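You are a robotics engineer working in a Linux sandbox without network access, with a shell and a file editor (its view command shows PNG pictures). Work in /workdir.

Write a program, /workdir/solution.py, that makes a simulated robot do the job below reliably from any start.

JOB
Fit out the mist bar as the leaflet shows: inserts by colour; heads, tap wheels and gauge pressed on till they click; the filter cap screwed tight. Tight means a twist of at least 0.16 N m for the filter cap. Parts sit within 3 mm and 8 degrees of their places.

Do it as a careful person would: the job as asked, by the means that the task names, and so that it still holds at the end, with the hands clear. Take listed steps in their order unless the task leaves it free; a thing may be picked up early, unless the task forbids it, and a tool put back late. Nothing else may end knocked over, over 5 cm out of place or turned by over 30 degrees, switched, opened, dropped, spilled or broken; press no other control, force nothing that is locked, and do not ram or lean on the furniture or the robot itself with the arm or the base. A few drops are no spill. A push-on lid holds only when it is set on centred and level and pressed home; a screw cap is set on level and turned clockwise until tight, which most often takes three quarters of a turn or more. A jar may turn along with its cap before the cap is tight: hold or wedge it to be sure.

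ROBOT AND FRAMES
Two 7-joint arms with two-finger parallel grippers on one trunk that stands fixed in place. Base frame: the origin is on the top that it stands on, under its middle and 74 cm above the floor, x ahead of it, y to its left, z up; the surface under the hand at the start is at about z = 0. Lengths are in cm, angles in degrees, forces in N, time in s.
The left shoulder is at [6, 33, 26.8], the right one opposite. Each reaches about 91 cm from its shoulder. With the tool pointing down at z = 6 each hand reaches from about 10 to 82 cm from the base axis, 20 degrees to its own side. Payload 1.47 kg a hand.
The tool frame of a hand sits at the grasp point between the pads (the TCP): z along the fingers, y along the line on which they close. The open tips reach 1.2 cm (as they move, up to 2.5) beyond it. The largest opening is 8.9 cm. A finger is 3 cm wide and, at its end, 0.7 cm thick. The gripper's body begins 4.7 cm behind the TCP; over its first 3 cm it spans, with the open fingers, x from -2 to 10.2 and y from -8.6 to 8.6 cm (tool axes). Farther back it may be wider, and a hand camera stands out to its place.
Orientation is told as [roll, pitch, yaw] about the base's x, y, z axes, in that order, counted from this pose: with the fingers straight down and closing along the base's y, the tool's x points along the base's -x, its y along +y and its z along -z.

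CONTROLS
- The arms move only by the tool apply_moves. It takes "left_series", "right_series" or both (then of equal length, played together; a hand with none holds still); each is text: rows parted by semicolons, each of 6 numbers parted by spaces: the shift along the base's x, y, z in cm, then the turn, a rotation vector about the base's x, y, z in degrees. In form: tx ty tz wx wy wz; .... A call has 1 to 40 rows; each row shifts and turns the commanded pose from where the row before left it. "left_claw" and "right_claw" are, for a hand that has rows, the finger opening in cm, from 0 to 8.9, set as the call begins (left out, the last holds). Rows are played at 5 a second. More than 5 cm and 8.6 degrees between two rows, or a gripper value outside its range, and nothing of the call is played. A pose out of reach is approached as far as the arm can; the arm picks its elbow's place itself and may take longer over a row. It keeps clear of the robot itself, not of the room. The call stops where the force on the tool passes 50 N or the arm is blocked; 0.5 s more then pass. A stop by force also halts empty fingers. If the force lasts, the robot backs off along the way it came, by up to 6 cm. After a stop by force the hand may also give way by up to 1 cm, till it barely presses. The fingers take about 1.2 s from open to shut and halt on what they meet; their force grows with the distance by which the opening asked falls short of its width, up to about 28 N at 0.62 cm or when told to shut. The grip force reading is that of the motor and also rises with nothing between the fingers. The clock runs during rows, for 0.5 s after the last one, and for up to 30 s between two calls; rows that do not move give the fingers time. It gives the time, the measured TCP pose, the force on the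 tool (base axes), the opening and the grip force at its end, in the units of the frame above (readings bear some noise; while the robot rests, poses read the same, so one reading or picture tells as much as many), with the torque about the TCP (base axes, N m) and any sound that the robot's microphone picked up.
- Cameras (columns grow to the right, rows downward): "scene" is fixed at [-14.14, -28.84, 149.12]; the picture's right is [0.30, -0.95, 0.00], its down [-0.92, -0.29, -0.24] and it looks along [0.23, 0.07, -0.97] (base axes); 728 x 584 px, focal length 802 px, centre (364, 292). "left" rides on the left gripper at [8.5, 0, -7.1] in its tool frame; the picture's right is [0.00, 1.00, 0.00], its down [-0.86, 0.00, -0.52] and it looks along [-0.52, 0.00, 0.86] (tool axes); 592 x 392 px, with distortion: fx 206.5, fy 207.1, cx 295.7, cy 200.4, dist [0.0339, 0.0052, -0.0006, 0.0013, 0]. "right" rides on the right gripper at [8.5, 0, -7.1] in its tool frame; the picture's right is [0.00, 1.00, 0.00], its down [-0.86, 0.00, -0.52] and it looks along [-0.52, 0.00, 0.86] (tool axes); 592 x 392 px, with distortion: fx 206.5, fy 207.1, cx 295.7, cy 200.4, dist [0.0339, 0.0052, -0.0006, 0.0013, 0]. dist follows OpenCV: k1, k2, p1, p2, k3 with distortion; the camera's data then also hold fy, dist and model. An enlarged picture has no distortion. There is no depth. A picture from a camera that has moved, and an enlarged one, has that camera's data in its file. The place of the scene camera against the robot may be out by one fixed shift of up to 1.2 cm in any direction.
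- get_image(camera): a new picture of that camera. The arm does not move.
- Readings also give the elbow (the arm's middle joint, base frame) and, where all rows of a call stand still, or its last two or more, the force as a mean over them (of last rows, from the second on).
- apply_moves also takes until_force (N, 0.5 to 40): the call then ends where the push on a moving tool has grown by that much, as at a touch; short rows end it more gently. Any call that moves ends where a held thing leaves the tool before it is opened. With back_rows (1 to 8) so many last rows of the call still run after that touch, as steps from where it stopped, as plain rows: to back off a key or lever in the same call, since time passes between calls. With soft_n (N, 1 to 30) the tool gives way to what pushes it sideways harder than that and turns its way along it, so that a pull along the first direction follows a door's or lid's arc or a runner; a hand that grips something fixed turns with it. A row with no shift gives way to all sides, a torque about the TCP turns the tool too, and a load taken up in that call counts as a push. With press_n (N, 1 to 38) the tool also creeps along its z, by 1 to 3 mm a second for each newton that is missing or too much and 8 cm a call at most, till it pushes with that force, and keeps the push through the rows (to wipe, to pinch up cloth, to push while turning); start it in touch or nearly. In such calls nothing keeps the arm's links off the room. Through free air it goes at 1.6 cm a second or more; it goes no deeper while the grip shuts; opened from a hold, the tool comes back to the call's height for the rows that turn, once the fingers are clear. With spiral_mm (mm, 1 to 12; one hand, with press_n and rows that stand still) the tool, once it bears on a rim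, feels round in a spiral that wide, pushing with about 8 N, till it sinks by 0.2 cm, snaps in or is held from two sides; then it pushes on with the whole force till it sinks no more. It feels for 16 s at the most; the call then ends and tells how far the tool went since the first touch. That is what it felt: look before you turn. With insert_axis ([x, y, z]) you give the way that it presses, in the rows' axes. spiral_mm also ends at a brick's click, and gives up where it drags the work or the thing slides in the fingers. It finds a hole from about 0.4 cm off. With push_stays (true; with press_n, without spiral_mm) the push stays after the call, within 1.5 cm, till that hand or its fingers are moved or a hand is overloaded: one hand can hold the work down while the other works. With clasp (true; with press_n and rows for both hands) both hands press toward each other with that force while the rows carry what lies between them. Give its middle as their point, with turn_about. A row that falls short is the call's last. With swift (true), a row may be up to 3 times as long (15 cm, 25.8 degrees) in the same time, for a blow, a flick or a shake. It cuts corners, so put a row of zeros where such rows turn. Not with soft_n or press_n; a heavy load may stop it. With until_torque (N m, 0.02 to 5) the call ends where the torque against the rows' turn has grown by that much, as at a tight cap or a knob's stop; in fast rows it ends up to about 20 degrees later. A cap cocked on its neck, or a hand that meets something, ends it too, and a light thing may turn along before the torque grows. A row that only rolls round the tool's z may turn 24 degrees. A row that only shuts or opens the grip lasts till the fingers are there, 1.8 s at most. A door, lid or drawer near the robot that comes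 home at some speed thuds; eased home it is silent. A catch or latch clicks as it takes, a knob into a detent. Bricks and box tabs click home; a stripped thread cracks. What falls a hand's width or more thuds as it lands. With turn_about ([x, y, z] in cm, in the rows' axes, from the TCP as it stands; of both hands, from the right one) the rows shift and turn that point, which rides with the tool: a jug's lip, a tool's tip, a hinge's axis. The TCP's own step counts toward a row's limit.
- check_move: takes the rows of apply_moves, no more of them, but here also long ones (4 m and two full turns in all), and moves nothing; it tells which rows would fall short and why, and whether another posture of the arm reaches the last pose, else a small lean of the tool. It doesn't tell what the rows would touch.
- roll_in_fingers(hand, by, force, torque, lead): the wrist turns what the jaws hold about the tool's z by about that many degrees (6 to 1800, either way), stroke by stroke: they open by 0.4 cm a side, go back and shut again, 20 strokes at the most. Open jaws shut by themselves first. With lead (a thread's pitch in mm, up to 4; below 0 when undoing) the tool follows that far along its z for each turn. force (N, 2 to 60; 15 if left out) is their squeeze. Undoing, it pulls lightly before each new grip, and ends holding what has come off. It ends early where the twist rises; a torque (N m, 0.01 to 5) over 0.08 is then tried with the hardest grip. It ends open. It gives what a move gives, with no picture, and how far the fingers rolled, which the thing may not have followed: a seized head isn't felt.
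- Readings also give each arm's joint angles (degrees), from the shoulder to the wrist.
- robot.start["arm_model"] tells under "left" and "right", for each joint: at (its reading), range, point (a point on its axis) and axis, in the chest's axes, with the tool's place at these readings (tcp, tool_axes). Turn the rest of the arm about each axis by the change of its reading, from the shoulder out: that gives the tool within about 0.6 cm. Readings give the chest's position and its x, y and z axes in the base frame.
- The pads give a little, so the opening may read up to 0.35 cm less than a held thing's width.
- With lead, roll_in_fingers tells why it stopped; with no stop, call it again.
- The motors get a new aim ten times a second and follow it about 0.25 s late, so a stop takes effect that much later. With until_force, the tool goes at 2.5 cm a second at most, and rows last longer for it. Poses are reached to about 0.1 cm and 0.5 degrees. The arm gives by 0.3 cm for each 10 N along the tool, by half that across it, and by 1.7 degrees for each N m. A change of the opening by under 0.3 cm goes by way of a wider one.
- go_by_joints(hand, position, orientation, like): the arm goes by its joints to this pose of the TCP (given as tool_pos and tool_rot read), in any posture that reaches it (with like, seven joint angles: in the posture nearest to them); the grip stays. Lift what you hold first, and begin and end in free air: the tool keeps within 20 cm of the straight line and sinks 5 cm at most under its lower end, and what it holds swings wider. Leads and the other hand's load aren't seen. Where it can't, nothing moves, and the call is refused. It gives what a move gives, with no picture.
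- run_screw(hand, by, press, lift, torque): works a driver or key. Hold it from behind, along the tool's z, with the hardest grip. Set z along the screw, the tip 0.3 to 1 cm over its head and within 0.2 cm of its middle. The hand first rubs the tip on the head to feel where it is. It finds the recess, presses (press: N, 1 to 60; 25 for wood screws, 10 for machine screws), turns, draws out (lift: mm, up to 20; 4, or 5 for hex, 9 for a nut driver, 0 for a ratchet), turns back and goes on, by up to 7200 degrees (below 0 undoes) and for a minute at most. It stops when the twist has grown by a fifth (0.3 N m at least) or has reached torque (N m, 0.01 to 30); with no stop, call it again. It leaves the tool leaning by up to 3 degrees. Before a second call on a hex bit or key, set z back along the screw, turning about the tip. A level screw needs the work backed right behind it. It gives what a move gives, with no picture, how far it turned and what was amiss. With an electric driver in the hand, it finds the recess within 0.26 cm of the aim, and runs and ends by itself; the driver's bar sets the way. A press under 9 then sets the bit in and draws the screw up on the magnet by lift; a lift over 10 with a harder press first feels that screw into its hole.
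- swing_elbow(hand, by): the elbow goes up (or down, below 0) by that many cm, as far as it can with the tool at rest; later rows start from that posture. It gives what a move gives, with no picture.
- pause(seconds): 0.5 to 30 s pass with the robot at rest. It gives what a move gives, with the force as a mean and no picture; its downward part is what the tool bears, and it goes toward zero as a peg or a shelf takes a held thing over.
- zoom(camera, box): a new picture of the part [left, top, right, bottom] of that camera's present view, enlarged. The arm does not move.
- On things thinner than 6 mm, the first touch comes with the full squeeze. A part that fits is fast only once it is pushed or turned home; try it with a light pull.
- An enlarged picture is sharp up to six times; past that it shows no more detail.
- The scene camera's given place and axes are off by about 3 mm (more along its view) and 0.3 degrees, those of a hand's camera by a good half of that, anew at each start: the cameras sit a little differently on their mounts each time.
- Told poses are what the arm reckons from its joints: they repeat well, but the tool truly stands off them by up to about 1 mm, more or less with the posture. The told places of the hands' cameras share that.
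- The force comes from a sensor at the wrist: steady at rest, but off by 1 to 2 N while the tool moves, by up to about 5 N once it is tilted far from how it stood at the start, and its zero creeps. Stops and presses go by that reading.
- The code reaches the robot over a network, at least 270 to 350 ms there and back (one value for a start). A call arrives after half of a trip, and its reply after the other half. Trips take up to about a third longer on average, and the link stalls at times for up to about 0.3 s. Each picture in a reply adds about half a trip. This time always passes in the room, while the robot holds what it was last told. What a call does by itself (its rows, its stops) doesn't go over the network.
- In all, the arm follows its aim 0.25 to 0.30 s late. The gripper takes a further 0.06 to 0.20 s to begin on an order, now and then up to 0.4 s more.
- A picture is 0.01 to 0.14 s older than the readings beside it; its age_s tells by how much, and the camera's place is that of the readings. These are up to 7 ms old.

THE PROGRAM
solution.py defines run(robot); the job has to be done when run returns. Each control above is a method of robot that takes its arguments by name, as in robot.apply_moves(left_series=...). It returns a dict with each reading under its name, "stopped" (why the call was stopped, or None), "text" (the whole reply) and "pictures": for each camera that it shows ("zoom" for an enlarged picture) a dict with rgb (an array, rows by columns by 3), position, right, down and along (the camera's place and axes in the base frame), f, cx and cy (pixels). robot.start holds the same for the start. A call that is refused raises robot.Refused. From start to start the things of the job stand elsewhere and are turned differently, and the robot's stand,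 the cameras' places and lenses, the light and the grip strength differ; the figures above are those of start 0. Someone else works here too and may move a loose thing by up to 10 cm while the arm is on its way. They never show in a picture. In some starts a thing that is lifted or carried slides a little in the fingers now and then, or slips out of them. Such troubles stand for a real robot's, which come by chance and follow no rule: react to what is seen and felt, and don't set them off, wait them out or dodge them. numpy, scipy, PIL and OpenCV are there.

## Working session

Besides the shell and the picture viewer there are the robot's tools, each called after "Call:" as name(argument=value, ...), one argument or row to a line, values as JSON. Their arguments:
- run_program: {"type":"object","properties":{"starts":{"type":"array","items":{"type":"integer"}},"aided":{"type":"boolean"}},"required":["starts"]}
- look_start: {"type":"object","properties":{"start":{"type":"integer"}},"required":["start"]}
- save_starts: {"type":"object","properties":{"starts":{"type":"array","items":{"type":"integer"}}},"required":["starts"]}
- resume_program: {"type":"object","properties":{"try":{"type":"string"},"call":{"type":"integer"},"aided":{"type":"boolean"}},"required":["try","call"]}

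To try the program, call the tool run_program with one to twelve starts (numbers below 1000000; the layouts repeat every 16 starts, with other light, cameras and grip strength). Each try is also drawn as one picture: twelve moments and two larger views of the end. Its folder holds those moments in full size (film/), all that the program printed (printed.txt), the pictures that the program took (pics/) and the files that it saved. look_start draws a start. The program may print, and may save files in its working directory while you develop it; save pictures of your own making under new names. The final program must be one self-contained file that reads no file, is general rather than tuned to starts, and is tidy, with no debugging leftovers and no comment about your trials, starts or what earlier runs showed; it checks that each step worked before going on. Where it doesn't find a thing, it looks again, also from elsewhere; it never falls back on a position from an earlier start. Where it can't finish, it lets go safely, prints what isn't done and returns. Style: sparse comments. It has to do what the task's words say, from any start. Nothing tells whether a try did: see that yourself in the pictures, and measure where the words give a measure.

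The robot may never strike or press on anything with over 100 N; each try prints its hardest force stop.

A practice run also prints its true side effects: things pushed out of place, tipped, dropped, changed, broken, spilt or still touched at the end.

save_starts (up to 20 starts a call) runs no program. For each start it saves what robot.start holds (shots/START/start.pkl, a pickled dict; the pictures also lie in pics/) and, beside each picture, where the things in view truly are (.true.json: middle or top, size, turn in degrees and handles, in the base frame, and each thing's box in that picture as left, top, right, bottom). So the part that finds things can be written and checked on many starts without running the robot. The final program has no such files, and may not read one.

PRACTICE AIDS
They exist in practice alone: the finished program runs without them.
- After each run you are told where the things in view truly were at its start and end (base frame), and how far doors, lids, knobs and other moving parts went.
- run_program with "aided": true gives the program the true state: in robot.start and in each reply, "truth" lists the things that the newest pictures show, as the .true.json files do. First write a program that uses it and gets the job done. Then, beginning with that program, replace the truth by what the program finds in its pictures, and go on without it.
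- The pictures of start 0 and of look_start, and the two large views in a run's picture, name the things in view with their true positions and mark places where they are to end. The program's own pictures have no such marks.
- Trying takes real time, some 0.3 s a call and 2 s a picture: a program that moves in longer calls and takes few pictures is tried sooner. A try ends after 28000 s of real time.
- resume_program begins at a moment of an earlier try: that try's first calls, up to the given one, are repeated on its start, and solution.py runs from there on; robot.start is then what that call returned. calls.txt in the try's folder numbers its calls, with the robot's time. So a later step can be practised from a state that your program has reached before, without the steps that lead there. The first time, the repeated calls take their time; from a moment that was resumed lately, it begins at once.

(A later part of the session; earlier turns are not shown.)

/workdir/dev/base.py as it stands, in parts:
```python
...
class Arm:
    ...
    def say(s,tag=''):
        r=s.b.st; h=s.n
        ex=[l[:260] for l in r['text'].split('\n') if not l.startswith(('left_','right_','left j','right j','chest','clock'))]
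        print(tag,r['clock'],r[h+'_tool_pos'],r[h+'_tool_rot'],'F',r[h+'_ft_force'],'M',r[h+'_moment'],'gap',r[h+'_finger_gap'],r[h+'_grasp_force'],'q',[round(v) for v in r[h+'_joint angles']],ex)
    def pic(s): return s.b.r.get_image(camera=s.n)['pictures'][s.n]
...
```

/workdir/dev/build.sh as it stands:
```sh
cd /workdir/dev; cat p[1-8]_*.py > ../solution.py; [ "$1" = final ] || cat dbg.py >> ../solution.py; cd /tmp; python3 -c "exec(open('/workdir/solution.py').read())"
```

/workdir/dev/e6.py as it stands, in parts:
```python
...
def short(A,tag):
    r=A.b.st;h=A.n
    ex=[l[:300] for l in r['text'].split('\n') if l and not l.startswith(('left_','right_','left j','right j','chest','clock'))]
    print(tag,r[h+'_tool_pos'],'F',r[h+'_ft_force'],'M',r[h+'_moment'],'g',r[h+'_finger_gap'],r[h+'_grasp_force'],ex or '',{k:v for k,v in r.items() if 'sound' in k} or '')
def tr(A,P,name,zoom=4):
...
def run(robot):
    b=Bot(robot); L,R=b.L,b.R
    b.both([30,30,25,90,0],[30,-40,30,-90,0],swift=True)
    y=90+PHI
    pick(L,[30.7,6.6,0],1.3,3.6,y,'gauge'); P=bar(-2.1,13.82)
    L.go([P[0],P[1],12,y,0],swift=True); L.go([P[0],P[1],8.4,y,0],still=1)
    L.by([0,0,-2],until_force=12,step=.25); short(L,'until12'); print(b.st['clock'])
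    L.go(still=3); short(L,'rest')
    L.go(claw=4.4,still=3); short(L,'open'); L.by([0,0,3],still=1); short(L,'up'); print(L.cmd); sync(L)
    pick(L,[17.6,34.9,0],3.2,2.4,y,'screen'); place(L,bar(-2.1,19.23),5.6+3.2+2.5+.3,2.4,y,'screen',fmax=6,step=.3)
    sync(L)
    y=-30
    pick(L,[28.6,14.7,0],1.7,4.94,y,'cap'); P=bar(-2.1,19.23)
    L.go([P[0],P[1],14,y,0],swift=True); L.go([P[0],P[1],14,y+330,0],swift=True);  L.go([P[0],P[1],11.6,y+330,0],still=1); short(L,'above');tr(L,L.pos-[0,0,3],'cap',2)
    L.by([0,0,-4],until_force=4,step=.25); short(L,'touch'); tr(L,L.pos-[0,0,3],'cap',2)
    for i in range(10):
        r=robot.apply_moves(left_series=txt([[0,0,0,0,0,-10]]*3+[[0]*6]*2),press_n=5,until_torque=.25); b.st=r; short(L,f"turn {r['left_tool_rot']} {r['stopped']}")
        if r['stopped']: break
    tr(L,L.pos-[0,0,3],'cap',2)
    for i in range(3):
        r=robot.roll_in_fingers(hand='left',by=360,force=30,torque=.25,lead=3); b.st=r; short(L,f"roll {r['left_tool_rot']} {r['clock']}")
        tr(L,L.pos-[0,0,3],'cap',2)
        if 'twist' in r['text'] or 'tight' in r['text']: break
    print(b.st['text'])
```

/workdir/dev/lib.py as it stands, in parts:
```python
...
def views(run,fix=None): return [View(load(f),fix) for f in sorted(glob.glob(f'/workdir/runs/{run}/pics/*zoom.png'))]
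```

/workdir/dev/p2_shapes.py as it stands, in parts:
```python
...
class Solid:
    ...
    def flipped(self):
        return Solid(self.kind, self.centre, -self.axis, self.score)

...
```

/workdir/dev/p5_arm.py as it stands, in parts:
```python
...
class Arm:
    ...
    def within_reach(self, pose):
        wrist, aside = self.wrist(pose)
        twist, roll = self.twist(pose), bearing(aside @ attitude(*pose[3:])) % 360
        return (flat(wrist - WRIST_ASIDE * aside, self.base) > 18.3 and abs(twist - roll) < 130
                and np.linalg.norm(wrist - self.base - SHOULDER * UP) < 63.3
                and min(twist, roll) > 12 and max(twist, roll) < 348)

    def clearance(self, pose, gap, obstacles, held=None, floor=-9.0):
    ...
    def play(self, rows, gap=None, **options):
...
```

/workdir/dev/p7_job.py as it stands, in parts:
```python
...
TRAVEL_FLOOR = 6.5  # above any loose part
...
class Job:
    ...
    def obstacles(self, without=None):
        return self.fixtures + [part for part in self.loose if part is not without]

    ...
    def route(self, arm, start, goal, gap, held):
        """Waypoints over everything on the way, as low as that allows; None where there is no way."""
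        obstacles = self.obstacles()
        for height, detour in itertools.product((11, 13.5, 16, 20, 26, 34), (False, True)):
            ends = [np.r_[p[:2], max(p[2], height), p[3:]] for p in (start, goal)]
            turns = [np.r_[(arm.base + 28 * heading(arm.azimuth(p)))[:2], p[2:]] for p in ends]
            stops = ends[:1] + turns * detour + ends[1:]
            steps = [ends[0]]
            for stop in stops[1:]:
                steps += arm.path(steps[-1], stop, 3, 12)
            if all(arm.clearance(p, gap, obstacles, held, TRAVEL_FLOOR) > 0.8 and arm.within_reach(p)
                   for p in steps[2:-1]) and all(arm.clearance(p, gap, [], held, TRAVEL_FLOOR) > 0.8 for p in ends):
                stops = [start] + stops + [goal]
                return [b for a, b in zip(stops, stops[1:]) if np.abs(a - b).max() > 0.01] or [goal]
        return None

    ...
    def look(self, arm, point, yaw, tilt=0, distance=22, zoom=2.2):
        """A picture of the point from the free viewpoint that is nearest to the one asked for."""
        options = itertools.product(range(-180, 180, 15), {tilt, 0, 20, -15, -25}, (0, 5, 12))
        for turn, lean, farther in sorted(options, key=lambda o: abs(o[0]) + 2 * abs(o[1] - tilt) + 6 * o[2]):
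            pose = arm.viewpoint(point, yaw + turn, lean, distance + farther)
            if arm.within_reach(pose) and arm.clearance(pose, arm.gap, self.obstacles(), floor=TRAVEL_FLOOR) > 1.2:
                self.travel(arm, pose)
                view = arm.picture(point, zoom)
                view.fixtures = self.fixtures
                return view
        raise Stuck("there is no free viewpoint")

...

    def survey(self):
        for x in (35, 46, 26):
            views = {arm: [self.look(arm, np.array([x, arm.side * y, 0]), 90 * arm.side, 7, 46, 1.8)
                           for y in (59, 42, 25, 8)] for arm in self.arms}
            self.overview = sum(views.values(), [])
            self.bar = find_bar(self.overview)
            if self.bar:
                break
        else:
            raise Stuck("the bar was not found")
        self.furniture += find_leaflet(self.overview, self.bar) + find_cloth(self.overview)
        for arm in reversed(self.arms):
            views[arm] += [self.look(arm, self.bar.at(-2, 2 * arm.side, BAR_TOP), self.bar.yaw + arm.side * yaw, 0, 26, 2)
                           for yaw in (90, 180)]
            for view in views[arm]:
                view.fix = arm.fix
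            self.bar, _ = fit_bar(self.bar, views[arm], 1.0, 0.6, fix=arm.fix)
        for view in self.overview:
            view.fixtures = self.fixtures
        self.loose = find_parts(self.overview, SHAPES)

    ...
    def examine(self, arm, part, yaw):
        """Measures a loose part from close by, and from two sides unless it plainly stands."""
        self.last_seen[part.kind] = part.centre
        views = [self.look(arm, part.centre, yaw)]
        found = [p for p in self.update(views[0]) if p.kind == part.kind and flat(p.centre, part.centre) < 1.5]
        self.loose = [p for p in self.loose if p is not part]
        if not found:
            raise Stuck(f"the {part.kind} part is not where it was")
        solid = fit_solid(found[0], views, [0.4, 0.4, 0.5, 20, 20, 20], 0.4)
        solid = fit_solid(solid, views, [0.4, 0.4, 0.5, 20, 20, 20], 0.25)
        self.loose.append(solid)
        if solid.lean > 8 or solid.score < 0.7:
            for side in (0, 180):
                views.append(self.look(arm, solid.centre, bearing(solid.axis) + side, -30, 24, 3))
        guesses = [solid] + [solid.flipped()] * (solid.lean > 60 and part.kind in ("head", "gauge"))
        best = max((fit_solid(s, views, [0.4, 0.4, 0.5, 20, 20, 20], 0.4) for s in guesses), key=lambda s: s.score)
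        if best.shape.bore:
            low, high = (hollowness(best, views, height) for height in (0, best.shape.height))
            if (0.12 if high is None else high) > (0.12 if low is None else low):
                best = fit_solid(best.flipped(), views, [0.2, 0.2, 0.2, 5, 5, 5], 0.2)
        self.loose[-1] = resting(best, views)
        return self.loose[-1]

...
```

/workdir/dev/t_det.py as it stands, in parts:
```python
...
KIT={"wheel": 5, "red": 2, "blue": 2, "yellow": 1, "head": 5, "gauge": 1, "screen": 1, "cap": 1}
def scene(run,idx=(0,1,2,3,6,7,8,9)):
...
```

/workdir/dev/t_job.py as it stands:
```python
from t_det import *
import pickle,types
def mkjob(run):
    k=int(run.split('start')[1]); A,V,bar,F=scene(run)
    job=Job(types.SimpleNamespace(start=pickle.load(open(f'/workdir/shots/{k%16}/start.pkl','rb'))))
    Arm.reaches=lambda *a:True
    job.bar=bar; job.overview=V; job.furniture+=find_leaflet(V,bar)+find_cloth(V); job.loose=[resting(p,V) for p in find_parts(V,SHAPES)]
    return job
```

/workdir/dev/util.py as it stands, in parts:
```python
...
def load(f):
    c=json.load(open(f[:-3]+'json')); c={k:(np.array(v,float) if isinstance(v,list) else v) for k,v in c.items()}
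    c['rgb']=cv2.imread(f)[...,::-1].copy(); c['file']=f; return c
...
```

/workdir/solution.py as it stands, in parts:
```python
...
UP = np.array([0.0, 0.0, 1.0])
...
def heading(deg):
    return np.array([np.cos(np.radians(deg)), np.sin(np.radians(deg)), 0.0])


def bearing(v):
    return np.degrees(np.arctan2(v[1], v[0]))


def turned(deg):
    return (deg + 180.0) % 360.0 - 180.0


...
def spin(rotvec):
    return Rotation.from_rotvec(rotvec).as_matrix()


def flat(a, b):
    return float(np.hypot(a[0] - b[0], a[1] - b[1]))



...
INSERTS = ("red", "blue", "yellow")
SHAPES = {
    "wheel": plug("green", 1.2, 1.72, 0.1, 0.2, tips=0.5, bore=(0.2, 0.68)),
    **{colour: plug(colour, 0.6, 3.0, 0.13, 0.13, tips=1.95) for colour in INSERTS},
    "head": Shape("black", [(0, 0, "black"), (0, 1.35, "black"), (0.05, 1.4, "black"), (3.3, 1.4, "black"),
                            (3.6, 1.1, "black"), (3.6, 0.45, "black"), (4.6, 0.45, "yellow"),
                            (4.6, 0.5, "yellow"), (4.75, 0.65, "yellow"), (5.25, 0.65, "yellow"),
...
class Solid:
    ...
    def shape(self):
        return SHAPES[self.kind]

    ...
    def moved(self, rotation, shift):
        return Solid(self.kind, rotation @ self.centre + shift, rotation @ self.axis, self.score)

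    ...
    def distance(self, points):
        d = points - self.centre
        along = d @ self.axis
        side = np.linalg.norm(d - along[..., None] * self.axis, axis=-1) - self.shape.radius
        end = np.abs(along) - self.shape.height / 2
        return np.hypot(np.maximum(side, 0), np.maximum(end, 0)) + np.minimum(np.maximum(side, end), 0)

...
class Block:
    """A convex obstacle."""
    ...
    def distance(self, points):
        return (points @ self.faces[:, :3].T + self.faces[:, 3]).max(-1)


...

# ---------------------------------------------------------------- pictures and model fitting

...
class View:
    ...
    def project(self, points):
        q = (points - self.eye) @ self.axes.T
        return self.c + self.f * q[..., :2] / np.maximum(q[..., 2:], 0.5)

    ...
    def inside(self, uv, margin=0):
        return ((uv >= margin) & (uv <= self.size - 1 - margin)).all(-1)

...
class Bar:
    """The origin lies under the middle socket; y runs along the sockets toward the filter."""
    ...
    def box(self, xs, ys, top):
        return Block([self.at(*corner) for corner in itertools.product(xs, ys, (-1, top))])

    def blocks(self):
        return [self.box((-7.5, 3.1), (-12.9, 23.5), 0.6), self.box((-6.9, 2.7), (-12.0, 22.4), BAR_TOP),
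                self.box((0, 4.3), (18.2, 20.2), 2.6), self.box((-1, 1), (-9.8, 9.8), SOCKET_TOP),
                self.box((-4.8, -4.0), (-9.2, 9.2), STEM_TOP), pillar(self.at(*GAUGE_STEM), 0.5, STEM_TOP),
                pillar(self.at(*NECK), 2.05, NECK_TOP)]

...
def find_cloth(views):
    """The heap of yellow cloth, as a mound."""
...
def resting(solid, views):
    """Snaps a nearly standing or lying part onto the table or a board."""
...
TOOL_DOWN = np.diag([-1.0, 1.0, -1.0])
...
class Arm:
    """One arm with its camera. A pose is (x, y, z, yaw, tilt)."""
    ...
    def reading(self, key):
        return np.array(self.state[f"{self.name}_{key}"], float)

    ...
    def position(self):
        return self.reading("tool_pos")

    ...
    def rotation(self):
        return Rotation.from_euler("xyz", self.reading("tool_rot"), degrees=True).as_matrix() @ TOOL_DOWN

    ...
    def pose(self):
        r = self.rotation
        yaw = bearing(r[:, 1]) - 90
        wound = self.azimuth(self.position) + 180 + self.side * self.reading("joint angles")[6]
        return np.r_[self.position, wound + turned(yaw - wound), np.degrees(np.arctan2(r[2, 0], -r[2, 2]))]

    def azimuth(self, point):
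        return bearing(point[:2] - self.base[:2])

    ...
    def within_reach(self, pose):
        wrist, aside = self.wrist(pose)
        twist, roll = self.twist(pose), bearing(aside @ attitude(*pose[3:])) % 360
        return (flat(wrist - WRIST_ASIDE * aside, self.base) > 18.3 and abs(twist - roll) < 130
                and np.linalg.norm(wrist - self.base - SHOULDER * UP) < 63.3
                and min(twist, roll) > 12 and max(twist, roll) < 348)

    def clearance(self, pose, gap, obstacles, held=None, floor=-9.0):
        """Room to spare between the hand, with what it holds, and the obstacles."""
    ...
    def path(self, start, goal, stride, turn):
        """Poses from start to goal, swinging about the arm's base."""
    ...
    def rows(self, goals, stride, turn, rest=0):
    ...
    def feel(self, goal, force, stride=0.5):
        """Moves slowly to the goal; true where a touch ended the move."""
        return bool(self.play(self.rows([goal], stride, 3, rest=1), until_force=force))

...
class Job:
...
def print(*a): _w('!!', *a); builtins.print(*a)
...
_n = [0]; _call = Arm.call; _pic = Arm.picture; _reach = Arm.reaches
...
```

Call:
run_program(
  starts=[2,5,1,4],
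)

```text
start 2: the program crashed; ended at 0 s after 0 calls; force stops 0; side effects: none; picture: runs/011_start2/film.png
truly, at the start (base frame, cm): mist bar middle [42.8, 8.2, 2.8], turned -91.0 degrees; blue flow insert middle [29.3, -18.8, 2.4], turned 160.0 degrees; blue flow insert middle [24.1, -30.5, 2.4], turned 66.0 degrees; red flow insert middle [33.1, -21.5, 2.4], turned -90.0 degrees; filter screen middle [17.6, 34.9, 2.1], turned -133.0 degrees; mist head middle [46.4, -20.5, 3.6], turned 152.0 degrees; tap wheel middle [22.4, 26.6, 0.9], turned 35.0 degrees; mist head middle [36.6, -28.7, 3.6], turned 32.0 degrees; tap wheel middle [37.1, 47.6, 1.8], turned -78.0 degrees; tap wheel middle [36.5, 40.1, 1.8], turned -158.0 degrees; mist head middle [21.6, 2.2, 2.7], turned -135.0 degrees; tap wheel middle [29.5, 57.7, 0.9], turned 163.0 degrees; mist head middle [33.1, -12.6, 3.6], turned 159.0 degrees; tap wheel middle [17.2, 46.3, 0.9], turned -117.0 degrees; filter cap middle [28.6, 14.7, 1.6], turned 55.0 degrees; pressure gauge middle [30.7, 6.6, 1.4], turned 30.0 degrees
truly, at the end (base frame, cm): mist bar middle [42.8, 8.2, 2.8], turned -91.0 degrees; blue flow insert middle [29.3, -18.8, 2.4], turned 160.0 degrees; blue flow insert middle [24.1, -30.5, 2.4], turned 66.0 degrees; red flow insert middle [33.1, -21.5, 2.4], turned -90.0 degrees; filter screen middle [17.6, 34.9, 2.1], turned -133.0 degrees; mist head middle [46.4, -20.5, 3.6], turned 152.0 degrees; tap wheel middle [22.4, 26.6, 0.9], turned 35.0 degrees; mist head middle [36.6, -28.7, 3.6], turned 32.0 degrees; tap wheel middle [37.1, 47.6, 1.8], turned -78.0 degrees; tap wheel middle [36.5, 40.1, 1.8], turned -158.0 degrees; mist head middle [21.6, 2.2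, 2.7], turned -135.0 degrees; tap wheel middle [29.5, 57.7, 0.9], turned 163.0 degrees; mist head middle [33.1, -12.6, 3.6], turned 159.0 degrees; tap wheel middle [17.2, 46.3, 0.9], turned -117.0 degrees; filter cap middle [28.6, 14.7, 1.6], turned 55.0 degrees; pressure gauge middle [30.7, 6.6, 1.4], turned 30.0 degrees
Traceback (most recent call last):
  File "solution.py", line 1393, in run
    try: _run(robot)
         ~~~~^^^^^^^
  File "solution.py", line 1346, in run
    job.survey()
    ~~~~~~~~~~^^
  File "solution.py", line 1371, in g
    r = f(*a, **k)
  File "solution.py", line 1072, in survey
    views = {arm: [self.look(arm, np.array([x, arm.side * y, 0]), 90 * arm.side, 7, 46, 1.8)
                   ~~~~~~~~~^^^^^^^^^^^^^^^^^^^^^^^^^^^^^^^^^^^^^^^^^^^^^^^^^^^^^^^^^^^^^^^^
  File "solution.py", line 1061, in look
    self.travel(arm, pose)
    ~~~~~~~~~~~^^^^^^^^^^^
  File "solution.py", line 1038, in travel
    self.park(other)
    ~~~~~~~~~^^^^^^^
  File "solution.py", line 1050, in park
    self.move(arm, np.r_[arm.base + [24, 21 * arm.side, 32], 90 * arm.side + 45, 0])
    ~~~~~~~~~^^^^^^^^^^^^^^^^^^^^^^^^^^^^^^^^^^^^^^^^^^^^^^^^^^^^^^^^^^^^^^^^^^^^^^^
  File "solution.py", line 1045, in move
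    raise Stuck(f"the {arm.name} arm has no clear way")
<run_path>.Stuck: the right arm has no clear way

start 5: the program crashed; ended at 0 s after 0 calls; force stops 0; side effects: none; picture: runs/011_start5/film.png
truly, at the start (base frame, cm): mist bar middle [42.2, -8.9, 2.8], turned -85.0 degrees; red flow insert middle [19.8, -48.2, 1.5], turned -60.0 degrees; blue flow insert middle [30.1, -35.4, 2.4], turned -15.0 degrees; yellow flow insert middle [16.7, -31.9, 1.5], turned 8.0 degrees; blue flow insert middle [25.9, -55.7, 1.5], turned 159.0 degrees; red flow insert middle [30.4, -43.2, 2.4], turned -148.0 degrees; filter screen middle [30.0, -16.0, 2.1], turned -133.0 degrees; mist head middle [16.8, -36.6, 2.7], turned -133.0 degrees; mist head middle [39.3, -51.3, 3.6], turned -26.0 degrees; mist head middle [24.5, -48.6, 3.6], turned 24.0 degrees; tap wheel middle [33.1, 41.8, 0.9], turned -152.0 degrees; mist head middle [54.5, -42.3, 2.7], turned -60.0 degrees; tap wheel middle [23.7, -4.4, 0.9], turned 41.0 degrees; mist head middle [46.2, -32.0, 3.6], turned 31.0 degrees; tap wheel middle [28.9, 6.1, 0.9], turned 159.0 degrees; filter cap middle [55.7, 14.0, 1.6], turned 18.0 degrees
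truly, at the end (base frame, cm): mist bar middle [42.2, -8.9, 2.8], turned -85.0 degrees; red flow insert middle [19.8, -48.2, 1.5], turned -60.0 degrees; blue flow insert middle [30.1, -35.4, 2.4], turned -15.0 degrees; yellow flow insert middle [16.7, -31.9, 1.5], turned 8.0 degrees; blue flow insert middle [25.9, -55.7, 1.5], turned 159.0 degrees; red flow insert middle [30.4, -43.2, 2.4], turned -148.0 degrees; filter screen middle [30.0, -16.0, 2.1], turned -133.0 degrees; mist head middle [16.8, -36.6, 2.7], turned -133.0 degrees; mist head middle [39.3, -51.3, 3.6], turned -26.0 degrees; mist head middle [24.5, -48.6, 3.6], turned 24.0 degrees; tap wheel middle [33.1, 41.8, 0.9], turned -152.0 degrees; mist head middle [54.5, -42.3, 2.7], turned -60.0 degrees; tap wheel middle [23.7, -4.4, 0.9], turned 41.0 degrees; mist head middle [46.2, -32.0, 3.6], turned 31.0 degrees; tap wheel middle [28.9, 6.1, 0.9], turned 159.0 degrees; filter cap middle [55.7, 14.0, 1.6], turned 18.0 degrees
Traceback (most recent call last):
  File "solution.py", line 1393, in run
    try: _run(robot)
         ~~~~^^^^^^^
  File "solution.py", line 1346, in run
    job.survey()
    ~~~~~~~~~~^^
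  File "solution.py", line 1371, in g
    r = f(*a, **k)
  File "solution.py", line 1072, in survey
    views = {arm: [self.look(arm, np.array([x, arm.side * y, 0]), 90 * arm.side, 7, 46, 1.8)
                   ~~~~~~~~~^^^^^^^^^^^^^^^^^^^^^^^^^^^^^^^^^^^^^^^^^^^^^^^^^^^^^^^^^^^^^^^^
  File "solution.py", line 1061, in look
    self.travel(arm, pose)
    ~~~~~~~~~~~^^^^^^^^^^^
  File "solution.py", line 1038, in travel
    self.park(other)
    ~~~~~~~~~^^^^^^^
  File "solution.py", line 1050, in park
    self.move(arm, np.r_[arm.base + [24, 21 * arm.side, 32], 90 * arm.side + 45, 0])
    ~~~~~~~~~^^^^^^^^^^^^^^^^^^^^^^^^^^^^^^^^^^^^^^^^^^^^^^^^^^^^^^^^^^^^^^^^^^^^^^^
  File "solution.py", line 1045, in move
    raise Stuck(f"the {arm.name} arm has no clear way")
<run_path>.Stuck: the right arm has no clear way

start 1: the program crashed; ended at 0 s after 0 calls; force stops 0; side effects: none; picture: runs/011_start1/film.png
truly, at the start (base frame, cm): mist bar middle [38.9, 19.1, 2.8], turned -87.0 degrees; red flow insert middle [24.1, -9.5, 2.4], turned 88.0 degrees; blue flow insert middle [33.3, -5.3, 2.4], turned -91.0 degrees; yellow flow insert middle [23.7, 0.8, 0.6], turned -166.0 degrees; blue flow insert middle [18.3, -26.7, 1.5], turned -173.0 degrees; red flow insert middle [32.7, -16.8, 2.4], turned -129.0 degrees; filter screen middle [28.8, 36.5, 2.1], turned -132.0 degrees; mist head middle [48.1, -21.5, 3.6], turned -82.0 degrees; tap wheel middle [27.6, 26.1, 0.9], turned -19.0 degrees; mist head middle [39.9, -18.3, 3.6], turned 103.0 degrees; tap wheel middle [49.1, 43.4, 1.8], turned -8.0 degrees; mist head middle [19.1, 11.7, 2.7], turned 59.0 degrees; tap wheel middle [27.2, 19.3, 0.9], turned 18.0 degrees; mist head middle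 [11.6, -8.5, 2.7], turned -105.0 degrees; tap wheel middle [18.7, 49.3, 0.9], turned -20.0 degrees; mist head middle [25.8, 5.4, 2.7], turned 115.0 degrees
truly, at the end (base frame, cm): mist bar middle [38.9, 19.1, 2.8], turned -87.0 degrees; red flow insert middle [24.1, -9.5, 2.4], turned 88.0 degrees; blue flow insert middle [33.3, -5.3, 2.4], turned -91.0 degrees; yellow flow insert middle [23.7, 0.8, 0.6], turned -166.0 degrees; blue flow insert middle [18.3, -26.7, 1.5], turned -173.0 degrees; red flow insert middle [32.7, -16.8, 2.4], turned -129.0 degrees; filter screen middle [28.8, 36.5, 2.1], turned -132.0 degrees; mist head middle [48.1, -21.5, 3.6], turned -82.0 degrees; tap wheel middle [27.6, 26.1, 0.9], turned -19.0 degrees; mist head middle [39.9, -18.3, 3.6], turned 103.0 degrees; tap wheel middle [49.1, 43.4, 1.8], turned -8.0 degrees; mist head middle [19.1, 11.7, 2.7], turned 59.0 degrees; tap wheel middle [27.2, 19.3, 0.9], turned 18.0 degrees; mist head middle [11.6, -8.5, 2.7], turned -105.0 degrees; tap wheel middle [18.7, 49.3, 0.9], turned -20.0 degrees; mist head middle [25.8, 5.4, 2.7], turned 115.0 degrees
Traceback (most recent call last):
  File "solution.py", line 1393, in run
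    try: _run(robot)
         ~~~~^^^^^^^
  File "solution.py", line 1346, in run
    job.survey()
    ~~~~~~~~~~^^
  File "solution.py", line 1371, in g
    r = f(*a, **k)
  File "solution.py", line 1072, in survey
    views = {arm: [self.look(arm, np.array([x, arm.side * y, 0]), 90 * arm.side, 7, 46, 1.8)
                   ~~~~~~~~~^^^^^^^^^^^^^^^^^^^^^^^^^^^^^^^^^^^^^^^^^^^^^^^^^^^^^^^^^^^^^^^^
  File "solution.py", line 1061, in look
    self.travel(arm, pose)
    ~~~~~~~~~~~^^^^^^^^^^^
  File "solution.py", line 1038, in travel
    self.park(other)
    ~~~~~~~~~^^^^^^^
  File "solution.py", line 1050, in park
    self.move(arm, np.r_[arm.base + [24, 21 * arm.side, 32], 90 * arm.side + 45, 0])
    ~~~~~~~~~^^^^^^^^^^^^^^^^^^^^^^^^^^^^^^^^^^^^^^^^^^^^^^^^^^^^^^^^^^^^^^^^^^^^^^^
  File "solution.py", line 1045, in move
    raise Stuck(f"the {arm.name} arm has no clear way")
<run_path>.Stuck: the right arm has no clear way

start 4: the program crashed; ended at 0 s after 0 calls; force stops 0; side effects: none; picture: runs/011_start4/film.png
truly, at the start (base frame, cm): mist bar middle [41.2, 19.7, 2.8], turned -86.0 degrees; red flow insert middle [11.9, -2.4, 1.5], turned 125.0 degrees; blue flow insert middle [28.4, -6.4, 2.4], turned 74.0 degrees; yellow flow insert middle [24.2, -2.7, 2.4], turned 61.0 degrees; blue flow insert middle [24.7, -25.7, 1.5], turned 102.0 degrees; red flow insert middle [35.6, -14.1, 2.4], turned -41.0 degrees; filter screen middle [28.9, 31.8, 2.1], turned -60.0 degrees; mist head middle [20.3, 10.2, 2.7], turned -102.0 degrees; tap wheel middle [24.5, 63.7, 1.2], turned 0.0 degrees; mist head middle [41.7, -7.2, 3.6], turned 5.0 degrees; tap wheel middle [54.6, 42.6, 0.9], turned 145.0 degrees; mist head middle [48.9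, -20.6, 3.6], turned 7.0 degrees; tap wheel middle [49.8, 57.1, 1.8], turned 152.0 degrees; mist head middle [52.8, -11.9, 1.4], turned 89.0 degrees; tap wheel middle [8.0, 59.5, 0.9], turned 123.0 degrees; mist head middle [32.1, -19.7, 3.6], turned 102.0 degrees
truly, at the end (base frame, cm): mist bar middle [41.2, 19.7, 2.8], turned -86.0 degrees; red flow insert middle [11.9, -2.4, 1.5], turned 125.0 degrees; blue flow insert middle [28.4, -6.4, 2.4], turned 74.0 degrees; yellow flow insert middle [24.2, -2.7, 2.4], turned 61.0 degrees; blue flow insert middle [24.7, -25.7, 1.5], turned 102.0 degrees; red flow insert middle [35.6, -14.1, 2.4], turned -41.0 degrees; filter screen middle [28.9, 31.8, 2.1], turned -60.0 degrees; mist head middle [20.3, 10.2, 2.7], turned -102.0 degrees; tap wheel middle [24.5, 63.7, 1.2], turned 0.0 degrees; mist head middle [41.7, -7.2, 3.6], turned 5.0 degrees; tap wheel middle [54.6, 42.6, 0.9], turned 145.0 degrees; mist head middle [48.9, -20.6, 3.6], turned 7.0 degrees; tap wheel middle [49.8, 57.1, 1.8], turned 152.0 degrees; mist head middle [52.8, -11.9, 1.4], turned 89.0 degrees; tap wheel middle [8.0, 59.5, 0.9], turned 123.0 degrees; mist head middle [32.1, -19.7, 3.6], turned 102.0 degrees
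Traceback (most recent call last):
  File "solution.py", line 1393, in run
    try: _run(robot)
         ~~~~^^^^^^^
  File "solution.py", line 1346, in run
    job.survey()
    ~~~~~~~~~~^^
  File "solution.py", line 1371, in g
    r = f(*a, **k)
  File "solution.py", line 1072, in survey
    views = {arm: [self.look(arm, np.array([x, arm.side * y, 0]), 90 * arm.side, 7, 46, 1.8)
                   ~~~~~~~~~^^^^^^^^^^^^^^^^^^^^^^^^^^^^^^^^^^^^^^^^^^^^^^^^^^^^^^^^^^^^^^^^
  File "solution.py", line 1061, in look
    self.travel(arm, pose)
    ~~~~~~~~~~~^^^^^^^^^^^
  File "solution.py", line 1038, in travel
    self.park(other)
    ~~~~~~~~~^^^^^^^
  File "solution.py", line 1050, in park
    self.move(arm, np.r_[arm.base + [24, 21 * arm.side, 32], 90 * arm.side + 45, 0])
    ~~~~~~~~~^^^^^^^^^^^^^^^^^^^^^^^^^^^^^^^^^^^^^^^^^^^^^^^^^^^^^^^^^^^^^^^^^^^^^^^
  File "solution.py", line 1045, in move
    raise Stuck(f"the {arm.name} arm has no clear way")
<run_path>.Stuck: the right arm has no clear way
```

```bash
cd /workdir/dev; python3 - <<'E'
s=open('p7_job.py').read()
s=s.replace("""            if all(arm.clearance(p, gap, obstacles, held, TRAVEL_FLOOR) > 0.8 and arm.within_reach(p)
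                   for p in steps[2:-1]) and all(arm.clearance(p, gap, [], held, TRAVEL_FLOOR) > 0.8 for p in ends):
""","""            if (all(arm.clearance(p, gap, [], held, TRAVEL_FLOOR) > 0.8 for p in ends)
                    and all(map(arm.within_reach, steps[4:-1]))
                    and all(arm.clearance(p, gap, obstacles, held, TRAVEL_FLOOR) > 0.8 for p in steps[2:-1])):
""")
open('p7_job.py','w').write(s)
E
cat > mkworld.py <<'E'
from t_job import *
for run in sys.argv[1:]:
    k=int(run.split('start')[1])%16; A,V,bar,F=scene(run); P=find_parts(V,SHAPES)
    W=sum([[resting(p,V) for p in P if p.kind==kd][:n] for kd,n in KIT.items()],[])
    pickle.dump(dict(bar=(bar.origin,bar.yaw,bar.colours),leaf=[b.corners for b in find_leaflet(V,bar)],cloth=[b.corners for b in find_cloth(V)],parts=[(p.kind,p.centre,p.axis) for p in W]),open(f'worlds/{k}.pkl','wb'))
E
mkdir -p worlds; (python3 mkworld.py 010_start{0,1,2,3} & python3 mkworld.py 010_start{4,5,6,7}; wait)
cat > mock.py <<'E'
import sys,pickle,os,time,copy
os.chdir('/tmp'); exec(open('/workdir/solution.py').read())
k=int(sys.argv[1]); SLIP=float(sys.argv[2]) if len(sys.argv)>2 else 0; rng=np.random.default_rng(int(sys.argv[3]) if len(sys.argv)>3 else 0)
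_log=open(f'/tmp/mock{k}.txt','w')
Wd=pickle.load(open(f'/workdir/dev/worlds/{k}.pkl','rb')); BAR=Bar(*Wd['bar']); W=[Solid(*p,1.0) for p in Wd['parts']]; DONE=[]
class Mock:
    class Refused(Exception): pass
    def __init__(s):
        s.start=pickle.load(open(f'/workdir/shots/{k}/start.pkl','rb')); s.st={a:b for a,b in s.start.items() if a!='pictures'}; s.pics=0
        s.A={n:Arm(s,n) for n in ('left','right')}; s.held={n:None for n in s.A}
        for n,a in s.A.items(): a.state=s.st
        s.wound={n:a.pose[3] for n,a in s.A.items()}
    def put(s,n,p,R):
        a=s.A[n]; s.st[n+'_tool_pos']=list(p); s.st[n+'_tool_rot']=list(Rotation.from_matrix(R@TOOL_DOWN).as_euler('xyz',degrees=True))
        s.wound[n]+=turned(bearing(R[:,1])-90-s.wound[n]); tw=s.wound[n]-a.azimuth(p)
        if not 0<tw<360: print('TWIST',tw)
        s.st[n+'_joint angles']=[0]*6+[(tw-180)*a.side]
        if s.held[n]:
            w,h=s.held[n]; c=h.moved(R,p); w.centre,w.axis=c.centre,c.axis
    def drop(s,n,far=0):
        w,_=s.held[n]; s.held[n]=None
        on=BAR.blocks()[1].distance(w.centre*[1,1,0])<0
        if on and not far: DONE.append(w); return
        if far:
            while True:
                c=w.centre+rng.normal(0,far,3); far+=.3
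                if all(b.distance(c*[1,1,0])>3 for b in BAR.blocks()+find_leaflet()+find_cloth()) and all(flat(c,q.centre)>4 for q in W if q is not w): break
            w.centre=c; w.axis=[UP,heading(rng.uniform(0,360)),-UP if w.kind in ('wheel','cap','gauge') else UP][rng.integers(3)]
        w.axis=UP*np.sign(w.axis[2]) if abs(w.axis[2])>.7 else heading(bearing(w.axis)); w.centre[2]=w.depth
        if w.kind in INSERTS+('screen',) and w.axis[2]<0: w.axis=-w.axis
    def apply_moves(s,**o):
        n='left' if 'left_series' in o else 'right'; a=s.A[n]; rows=np.array([r.split() for r in o[n+'_series'].split(';')],float); text=''; stop=None
        f=3 if o.get('swift') else 1
        assert len(rows)<=40 and np.linalg.norm(rows[:,:3],axis=1).max()<=5*f and all(np.linalg.norm(r[3:])<=(8.6*f if r[:5].any() else 24*f) for r in rows),rows
        if n+'_claw' in o:
            g=o[n+'_claw']
            if s.held[n] and g>a.gap: s.drop(n)
            elif g<a.gap and not s.held[n]:
                for w in W:
                    if w.distance(a.position+a.rotation[:,2]*1.8)<1.0 and g<2*w.shape.radius<a.gap: s.held[n]=(w,w.moved(a.rotation.T,-a.position@a.rotation)); g=2*w.shape.radius-.1; DONE[:]=[d for d in DONE if d is not w]; break
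            s.st[n+'_finger_gap']=g
        for r in rows:
            s.st['clock']+=max(.2,np.linalg.norm(r[:3])/2.5 if 'until_force' in o else 0)
            s.put(n,a.position+r[:3],spin(np.radians(r[3:]))@a.rotation)
            if s.held[n]:
                w=s.held[n][0]; on=BAR.blocks()[1].distance(w.centre*[1,1,0])<0; fl=(5.3 if w.kind=='cap' else 3) if on else 0
                if r[2]<0 and w.centre[2]-w.depth<fl:
                    s.put(n,a.position+UP*(fl-w.centre[2]+w.depth),a.rotation); stop='touch'; text='heard: snap'*int(on and w.kind in ('wheel','head','gauge')); break
                if o.get('swift') and rng.random()<SLIP: print('SLIP',w.kind); s.drop(n,2); s.st[n+'_finger_gap']=0; stop='left the tool'; break
            if o.get('swift'):
                c=a.clearance(a.pose,a.gap,[w for w in W if not s.held[n] or w is not s.held[n][0]]+BAR.blocks()+find_leaflet()+find_cloth())
                if c<-.15: print('NEAR',n,a.pose.round(1),round(c,2))
        s.st['clock']=round(s.st['clock']+.9,1)
        return dict(copy.deepcopy(s.st),stopped=stop,text=text)
    def roll_in_fingers(s,hand,**o):
        a=s.A[hand]
        if s.held[hand]: s.put(hand,a.position-UP*.7,a.rotation); s.drop(hand)
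        s.st[hand+'_finger_gap']=7.2; s.st['clock']+=30
        return dict(copy.deepcopy(s.st),stopped=None,text='stopped: the twist at the wrist rose to the torque asked for')
    def check_move(s,**o): return dict(text='')
    def zoom(s,camera,box):
        a=s.A[camera]; ax=a.mount_axes@a.rotation.T; z=592/(box[2]-box[0]); s.pics+=1; s.st['clock']+=.5
        return dict(pictures=dict(zoom=dict(rgb=np.zeros((392,592,3),'u1'),f=a.lens.f[0]*z,cx=(a.lens.c[0]-box[0])*z,cy=(a.lens.c[1]-box[1])*z,position=a.position+a.rotation@a.mount,right=ax[0],down=ax[1],along=ax[2])))
def cp(w,score=.9): return Solid(w.kind,w.centre.copy(),w.axis.copy(),score)
def sees(v,w): return v.inside(v.project(w.centre),10)
find_bar=lambda v:BAR; fit_bar=lambda *a,**k:(BAR,1.0)
_L=[Block(c) for c in Wd['leaf']]; _C=[Block(c) for c in Wd['cloth']]
find_leaflet=lambda *a:_L; find_cloth=lambda *a:_C
def find_parts(views,kinds,*a): return [cp(w) for w in W if w.kind in kinds and w not in DONE and w.centre[2]<4 and any(sees(v,w) for v in views)]
def match(s,views,span): return cp(s,-1 if not sees(views[0],s) else float(any(w.kind==s.kind and flat(w.centre,s.centre)<1 for w in W)))
def fit_solid(s,views,*a,**k):
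    w=min((w for w in W if w.kind==s.kind),key=lambda w:np.linalg.norm(w.centre-s.centre))
    return cp(w) if np.linalg.norm(w.centre-s.centre)<1.2 else cp(s,0.1)
hollowness=lambda s,v,h:None if h==0 else 0; roughness=lambda v,p:np.zeros(len(p))
if os.path.exists('/workdir/dev/mock_extra.py'): exec(open('/workdir/dev/mock_extra.py').read())
t0=time.time(); m=Mock(); run(m)
print(f'layout {k}: fitted {len(DONE)} calls {_n[0]} pics {m.pics} clock {m.st["clock"]:.0f} cpu {time.time()-t0:.0f}')
E
sh build.sh; for k in 0 2 4 6; do python3 mock.py $k 2>&1 | tail -8 & python3 mock.py $((k+1)) 2>&1 | tail -8; wait; done
```

```text
  File "<string>", line 1347, in run
  File "<string>", line 1372, in g
  File "<string>", line 1073, in survey
  File "<string>", line 1062, in look
  File "<string>", line 1039, in travel
  File "<string>", line 1051, in park
  File "<string>", line 1046, in move
Stuck: the right arm has no clear way
                              ~~~^^^
  File "<string>", line 1394, in run
  File "<string>", line 1349, in run
  File "<string>", line 1336, in fill
  File "<string>", line 1309, in attempt
  File "<string>", line 1372, in g
  File "<string>", line 1129, in examine
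TypeError: can't multiply sequence by non-int of type 'numpy.bool'
  File "<string>", line 1347, in run
  File "<string>", line 1372, in g
  File "<string>", line 1073, in survey
  File "<string>", line 1062, in look
  File "<string>", line 1039, in travel
  File "<string>", line 1051, in park
  File "<string>", line 1046, in move
Stuck: the right arm has no clear way
  File "<string>", line 1347, in run
  File "<string>", line 1372, in g
  File "<string>", line 1073, in survey
  File "<string>", line 1062, in look
  File "<string>", line 1039, in travel
  File "<string>", line 1051, in park
  File "<string>", line 1046, in move
Stuck: the right arm has no clear way
  File "<string>", line 1347, in run
  File "<string>", line 1372, in g
  File "<string>", line 1073, in survey
  File "<string>", line 1062, in look
  File "<string>", line 1039, in travel
  File "<string>", line 1051, in park
  File "<string>", line 1046, in move
Stuck: the right arm has no clear way
  File "<string>", line 1347, in run
  File "<string>", line 1372, in g
  File "<string>", line 1073, in survey
  File "<string>", line 1062, in look
  File "<string>", line 1039, in travel
  File "<string>", line 1051, in park
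  File "<string>", line 1046, in move
Stuck: the right arm has no clear way
  File "<string>", line 1347, in run
  File "<string>", line 1372, in g
  File "<string>", line 1073, in survey
  File "<string>", line 1062, in look
  File "<string>", line 1039, in travel
  File "<string>", line 1051, in park
  File "<string>", line 1046, in move
Stuck: the right arm has no clear way
  File "<string>", line 1347, in run
  File "<string>", line 1372, in g
  File "<string>", line 1073, in survey
  File "<string>", line 1062, in look
  File "<string>", line 1039, in travel
  File "<string>", line 1051, in park
  File "<string>", line 1046, in move
Stuck: the right arm has no clear way
```

```bash
cd /workdir/dev; cat > t_g.py <<'E'
from t_job import *
for k in range(16):
  st=pickle.load(open(f'/workdir/shots/{k}/start.pkl','rb'))
  job=Job(types.SimpleNamespace(start=st))
  print(k,[(a.pose.round(0).tolist(),round(a.pose[3]-a.azimuth(a.pose)),round(a.reading('joint angles')[6])) for a in job.arms])
E
python3 t_g.py; grep -n "def viewpoint\|def survey" -A3 ../solution.py | head -5; cat e7.py
```

```text
0 [([39.0, 5.0, 33.0, 0.0, 0.0], 40, -141), ([44.0, -37.0, 27.0, 0.0, 0.0], 6, 158)]
1 [([37.0, 50.0, 34.0, 360.0, 0.0], 331, 144), ([46.0, 2.0, 28.0, 360.0, 0.0], 319, -138)]
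2 [([40.0, 50.0, 30.0, 360.0, -0.0], 333, 148), ([39.0, 5.0, 29.0, 360.0, 0.0], 311, -131)]
3 [([47.0, 37.0, 27.0, 360.0, 0.0], 354, 164), ([54.0, -9.0, 28.0, 360.0, 0.0], 333, -147)]
4 [([38.0, 50.0, 36.0, 360.0, 0.0], 332, 145), ([38.0, 8.0, 32.0, 360.0, 0.0], 309, -128)]
5 [([37.0, 12.0, 31.0, 0.0, 0.0], 34, -138), ([54.0, -28.0, 25.0, 360.0, -0.0], 354, -150)]
6 [([38.0, 10.0, 31.0, 0.0, 0.0], 36, -141), ([45.0, -27.0, 25.0, 360.0, 0.0], 351, -138)]
7 [([42.0, 40.0, 34.0, 360.0, 0.0], 350, 164), ([46.0, -5.0, 35.0, 360.0, 0.0], 325, -145)]
8 [([38.0, 26.0, 35.0, 0.0, 0.0], 12, -141), ([55.0, -33.0, 18.0, 360.0, 0.0], 360, -148)]
9 [([42.0, 38.0, 25.0, 360.0, 0.0], 351, 163), ([46.0, -3.0, 27.0, 360.0, -0.0], 323, -142)]
10 [([45.0, 25.0, 26.0, 0.0, 0.0], 11, -146), ([37.0, -13.0, 33.0, 360.0, -0.0], 327, -138)]
11 [([35.0, 51.0, 36.0, 360.0, -0.0], 329, 142), ([46.0, 0.0, 30.0, 360.0, 0.0], 321, -139)]
12 [([41.0, 49.0, 30.0, 360.0, -0.0], 335, 142), ([39.0, 4.0, 34.0, 360.0, -0.0], 311, -131)]
13 [([43.0, 45.0, 35.0, 360.0, 0.0], 342, 149), ([46.0, -1.0, 28.0, 360.0, 0.0], 321, -140)]
14 [([34.0, 19.0, 36.0, 0.0, -0.0], 27, -144), ([39.0, -7.0, 29.0, 360.0, 0.0], 321, -142)]
15 [([39.0, 4.0, 31.0, 0.0, 0.0], 42, -139), ([44.0, -25.0, 34.0, 360.0, 0.0], 348, -136)]
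874:    def viewpoint(self, point, yaw, tilt, distance):
875-        """The pose that shows the point clear of the fingers, in the upper half of the picture."""
876-        sight = unit(self.mount_axes[2] - 0.44 * self.mount_axes[1])
877-        return np.r_[point - attitude(yaw, tilt) @ (self.mount + distance * sight), yaw, tilt]
--
BARS={0: [38.8, -9.2, -7.0], 1: [38.9, 19.1, 3.0], 2: [42.8, 8.2, -1.0], 3: [40.0, 5.0, 0.0], 4: [41.2, 19.7, 4.0], 5: [42.2, -8.9, 5.0], 6: [40.0, -10.0, 0.0], 7: [43.1, 4.7, -4.0], 8: [41.8, 0.5, 1.0], 9: [41.4, 0.8, -5.0], 10: [36.4, -3.9, 1.0], 11: [40.0, 10.0, 0.0], 12: [39.3, 9.5, 4.0], 13: [42.3, 10.4, -5.0], 14: [42.0, -4.7, 4.0], 15: [38.1, -11.1, 6.0]}

def run(robot):
    x,y,phi=BARS[layout(robot)]; O=np.array([x,y,3.0])+1.4*heading(phi)-5.3*heading(phi+90)
    arms=[Arm(robot,n) for n in ('left','right')]
    for A in arms:
        p=A.pose; p[2]=37; A.go(p,[30,A.side*48,37,A.side*90,0])
    for A in arms:
        for yy in (59,42,25,8):
            P=np.array([35,A.side*yy,0.]); A.go(A.viewpoint(P,A.side*90,7,46)); A.picture(P,1.8)
        for yaw in (90,180):
            P=O-2*heading(phi)+A.side*2*heading(phi+90); A.go(A.viewpoint(P,A.side*yaw+phi,0,26)); A.picture(P,2)
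        A.go([30,A.side*48,30,A.side*90,0]); print(A.pose,A.state['clock'])
```

```bash
cd /workdir/dev; python3 - <<'E'
s=open('p7_job.py').read()
s=s.replace("90 * arm.side + 45, 0]","135 * arm.side, 0]")
s=s.replace("""    def survey(self):
""","""    def survey(self):
        for arm in self.arms:
            arm.play(arm.rows([np.r_[arm.position[:2], 36, arm.pose[3:]]], 4, 8))
""")
s=s.replace("""[solid.flipped()] * (solid.lean > 60 and part.kind in ("head", "gauge"))""","""([solid.flipped()] if solid.lean > 60 and part.kind in ("head", "gauge") else [])""")
open('p7_job.py','w').write(s)
E
sh build.sh; cat > mockall.sh <<'E'
cd /workdir/dev; ls worlds | sed 's/.pkl//' | sort -n | xargs -P2 -I{} sh -c "python3 mock.py {} $1 $2 2>&1 | uniq | tail -${N:-6} > /tmp/mock_out{}.txt"; for k in $(ls worlds | sed 's/.pkl//' | sort -n); do cat /tmp/mock_out$k.txt; done
E
sh mockall.sh
```

```text
                              ~~~^^^
  File "<string>", line 1396, in run
  File "<string>", line 1354, in run
  File "<string>", line 1051, in park
  File "<string>", line 1046, in move
Stuck: the right arm has no clear way
layout 1: fitted 18 calls 265 pics 54 clock 511 cpu 36
layout 2: fitted 18 calls 250 pics 50 clock 493 cpu 33
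layout 3: fitted 18 calls 285 pics 60 clock 553 cpu 34
the right arm has no clear way
Not done: Slot(kind='head', x=0, y=8.8, mouth=4.5, clicks=True)
layout 4: fitted 17 calls 282 pics 68 clock 514 cpu 33
layout 5: fitted 18 calls 264 pics 52 clock 525 cpu 30
layout 6: fitted 18 calls 252 pics 52 clock 481 cpu 40
the left arm has no clear way
Not done: Slot(kind='blue', x=0, y=4.4, mouth=4.5, clicks=False)
layout 7: fitted 17 calls 265 pics 56 clock 488 cpu 40
```

```bash
cd /workdir/dev; tail -22 /tmp/mock0.txt | head -8 | cut -c1-200; grep -n -m1 -B8 "no clear way" /tmp/mock4.txt | cut -c1-220;  grep -c "no clear way" /tmp/mock4.txt; grep -n -m1 -B8 "no clear way" /tmp/mock7.txt | cut -c1-220
```

```text
!! the right arm has no clear way
!! the right arm has no clear way
!! the right arm has no clear way
!! the right arm has no clear way
!! the right arm has no clear way
!! Not done: Slot(kind='screen', x=-2.1, y=19.2, mouth=5.6, clicks=False)
!! the right arm has no clear way
!! the right arm has no clear way
261-  #201 362.2 R [42.65 18.96 7.75 274.10 -0.00] F[0.0, 0.0, 0.0] g2.6999999999999997 {'until_force': 7} 
262-  #202 363.7 R [42.65 18.96 7.10 274.10 -0.00] F[0.0, 0.0, 0.0] g2.6999999999999997 {'until_force': 17} ['heard: snap']
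263-  #203 365.6 R [42.65 18.96 7.10 274.10 -0.00] F[0.0, 0.0, 0.0] g3.5999999999999996 {'right_claw': 3.5999999999999996} 
264-fit  R <head y4.4> -> True
265-  #204 370.7 R [58.48 -12.06 16.18 358.84 -0.00] F[0.0, 0.0, 0.0] g3.5999999999999996  
266-  #205 pic
267-  #206 372.7 R [49.11 -11.87 18.67 358.84 -30.00] F[0.0, 0.0, 0.0] g3.5999999999999996  
268-  #207 pic
269:!! the right arm has no clear way
8
168-  #132 218.1 R [44.15 -0.64 7.47 266.09 -0.00] F[0.0, 0.0, 0.0] g1.0999999999999999 {'until_force': 4} 
169-  #133 220.0 R [44.15 -0.64 7.47 266.09 -0.00] F[0.0, 0.0, 0.0] g2.0 {'right_claw': 2.0} 
170-fit  R <yellow y0.0> -> True
171-  #134 223.7 R [30.00 -54.01 32.00 225.00 -0.00] F[0.0, 0.0, 0.0] g2.0  
172-  #135 228.8 L [19.37 -28.68 16.32 75.00 0.00] F[0.0, 0.0, 0.0] g3.1999999999999997  
173-  #136 pic
174-examine  L <blue [17.97 -34.08 1.50] l0.0 h-11 s0.90> 150.00 -> <blue [17.97 -34.08 1.50] l0.0 h-11 s0.90>
175-  #137 check True
176:!! the left arm has no clear way
```

```bash
cd /workdir/dev; python3 - <<'E'
s=open('p7_job.py').read()
s=s.replace("""        for height, detour in itertools.product((11, 13.5, 16, 20, 26, 34), (False, True)):
            ends = [np.r_[p[:2], max(p[2], height), p[3:]] for p in (start, goal)]
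            turns = [np.r_[(arm.base + 28 * heading(arm.azimuth(p)))[:2], p[2:]] for p in ends]
            stops = ends[:1] + turns * detour + ends[1:]
""","""        for height, radius in itertools.product((11, 13.5, 16, 20, 26, 34), (0, 40, 27)):
            ends = [np.r_[p[:2], max(p[2], height), p[3:]] for p in (start, goal)]
            turns = [np.r_[(arm.base + radius * heading(arm.azimuth(p)))[:2], p[2:4], 0] for p in ends if radius]
            stops = ends[:1] + turns + ends[1:]
""")
s=s.replace("""            if arm.within_reach(pose) and arm.clearance(pose, arm.gap, self.obstacles(), floor=TRAVEL_FLOOR) > 1.2:
""","""            if (arm.within_reach(pose) and arm.clearance(pose, arm.gap, self.obstacles(), floor=TRAVEL_FLOOR) > 1.2
                    and self.route(arm, arm.pose, pose, arm.gap, None)):
""")
open('p7_job.py','w').write(s)
s=open('p5_arm.py').read()
s=s.replace("""                and min(twist, roll) > 12 and max(twist, roll) < 348)""","""                and min(twist, roll) > 12 and max(twist, roll) < 348
                and min(flat(point, self.base * [1, -1, 1]) for point in (pose, wrist)) > 21)""")
open('p5_arm.py','w').write(s)
E
sh build.sh; sh mockall.sh
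```

```text
layout 0: fitted 18 calls 307 pics 64 clock 568 cpu 47
layout 1: fitted 18 calls 287 pics 58 clock 526 cpu 55
layout 2: fitted 18 calls 283 pics 56 clock 523 cpu 44
layout 3: fitted 18 calls 319 pics 66 clock 585 cpu 53
layout 4: fitted 18 calls 292 pics 62 clock 559 cpu 32
layout 5: fitted 18 calls 261 pics 52 clock 504 cpu 41
layout 6: fitted 18 calls 278 pics 56 clock 518 cpu 53
layout 7: fitted 18 calls 287 pics 56 clock 521 cpu 60
```

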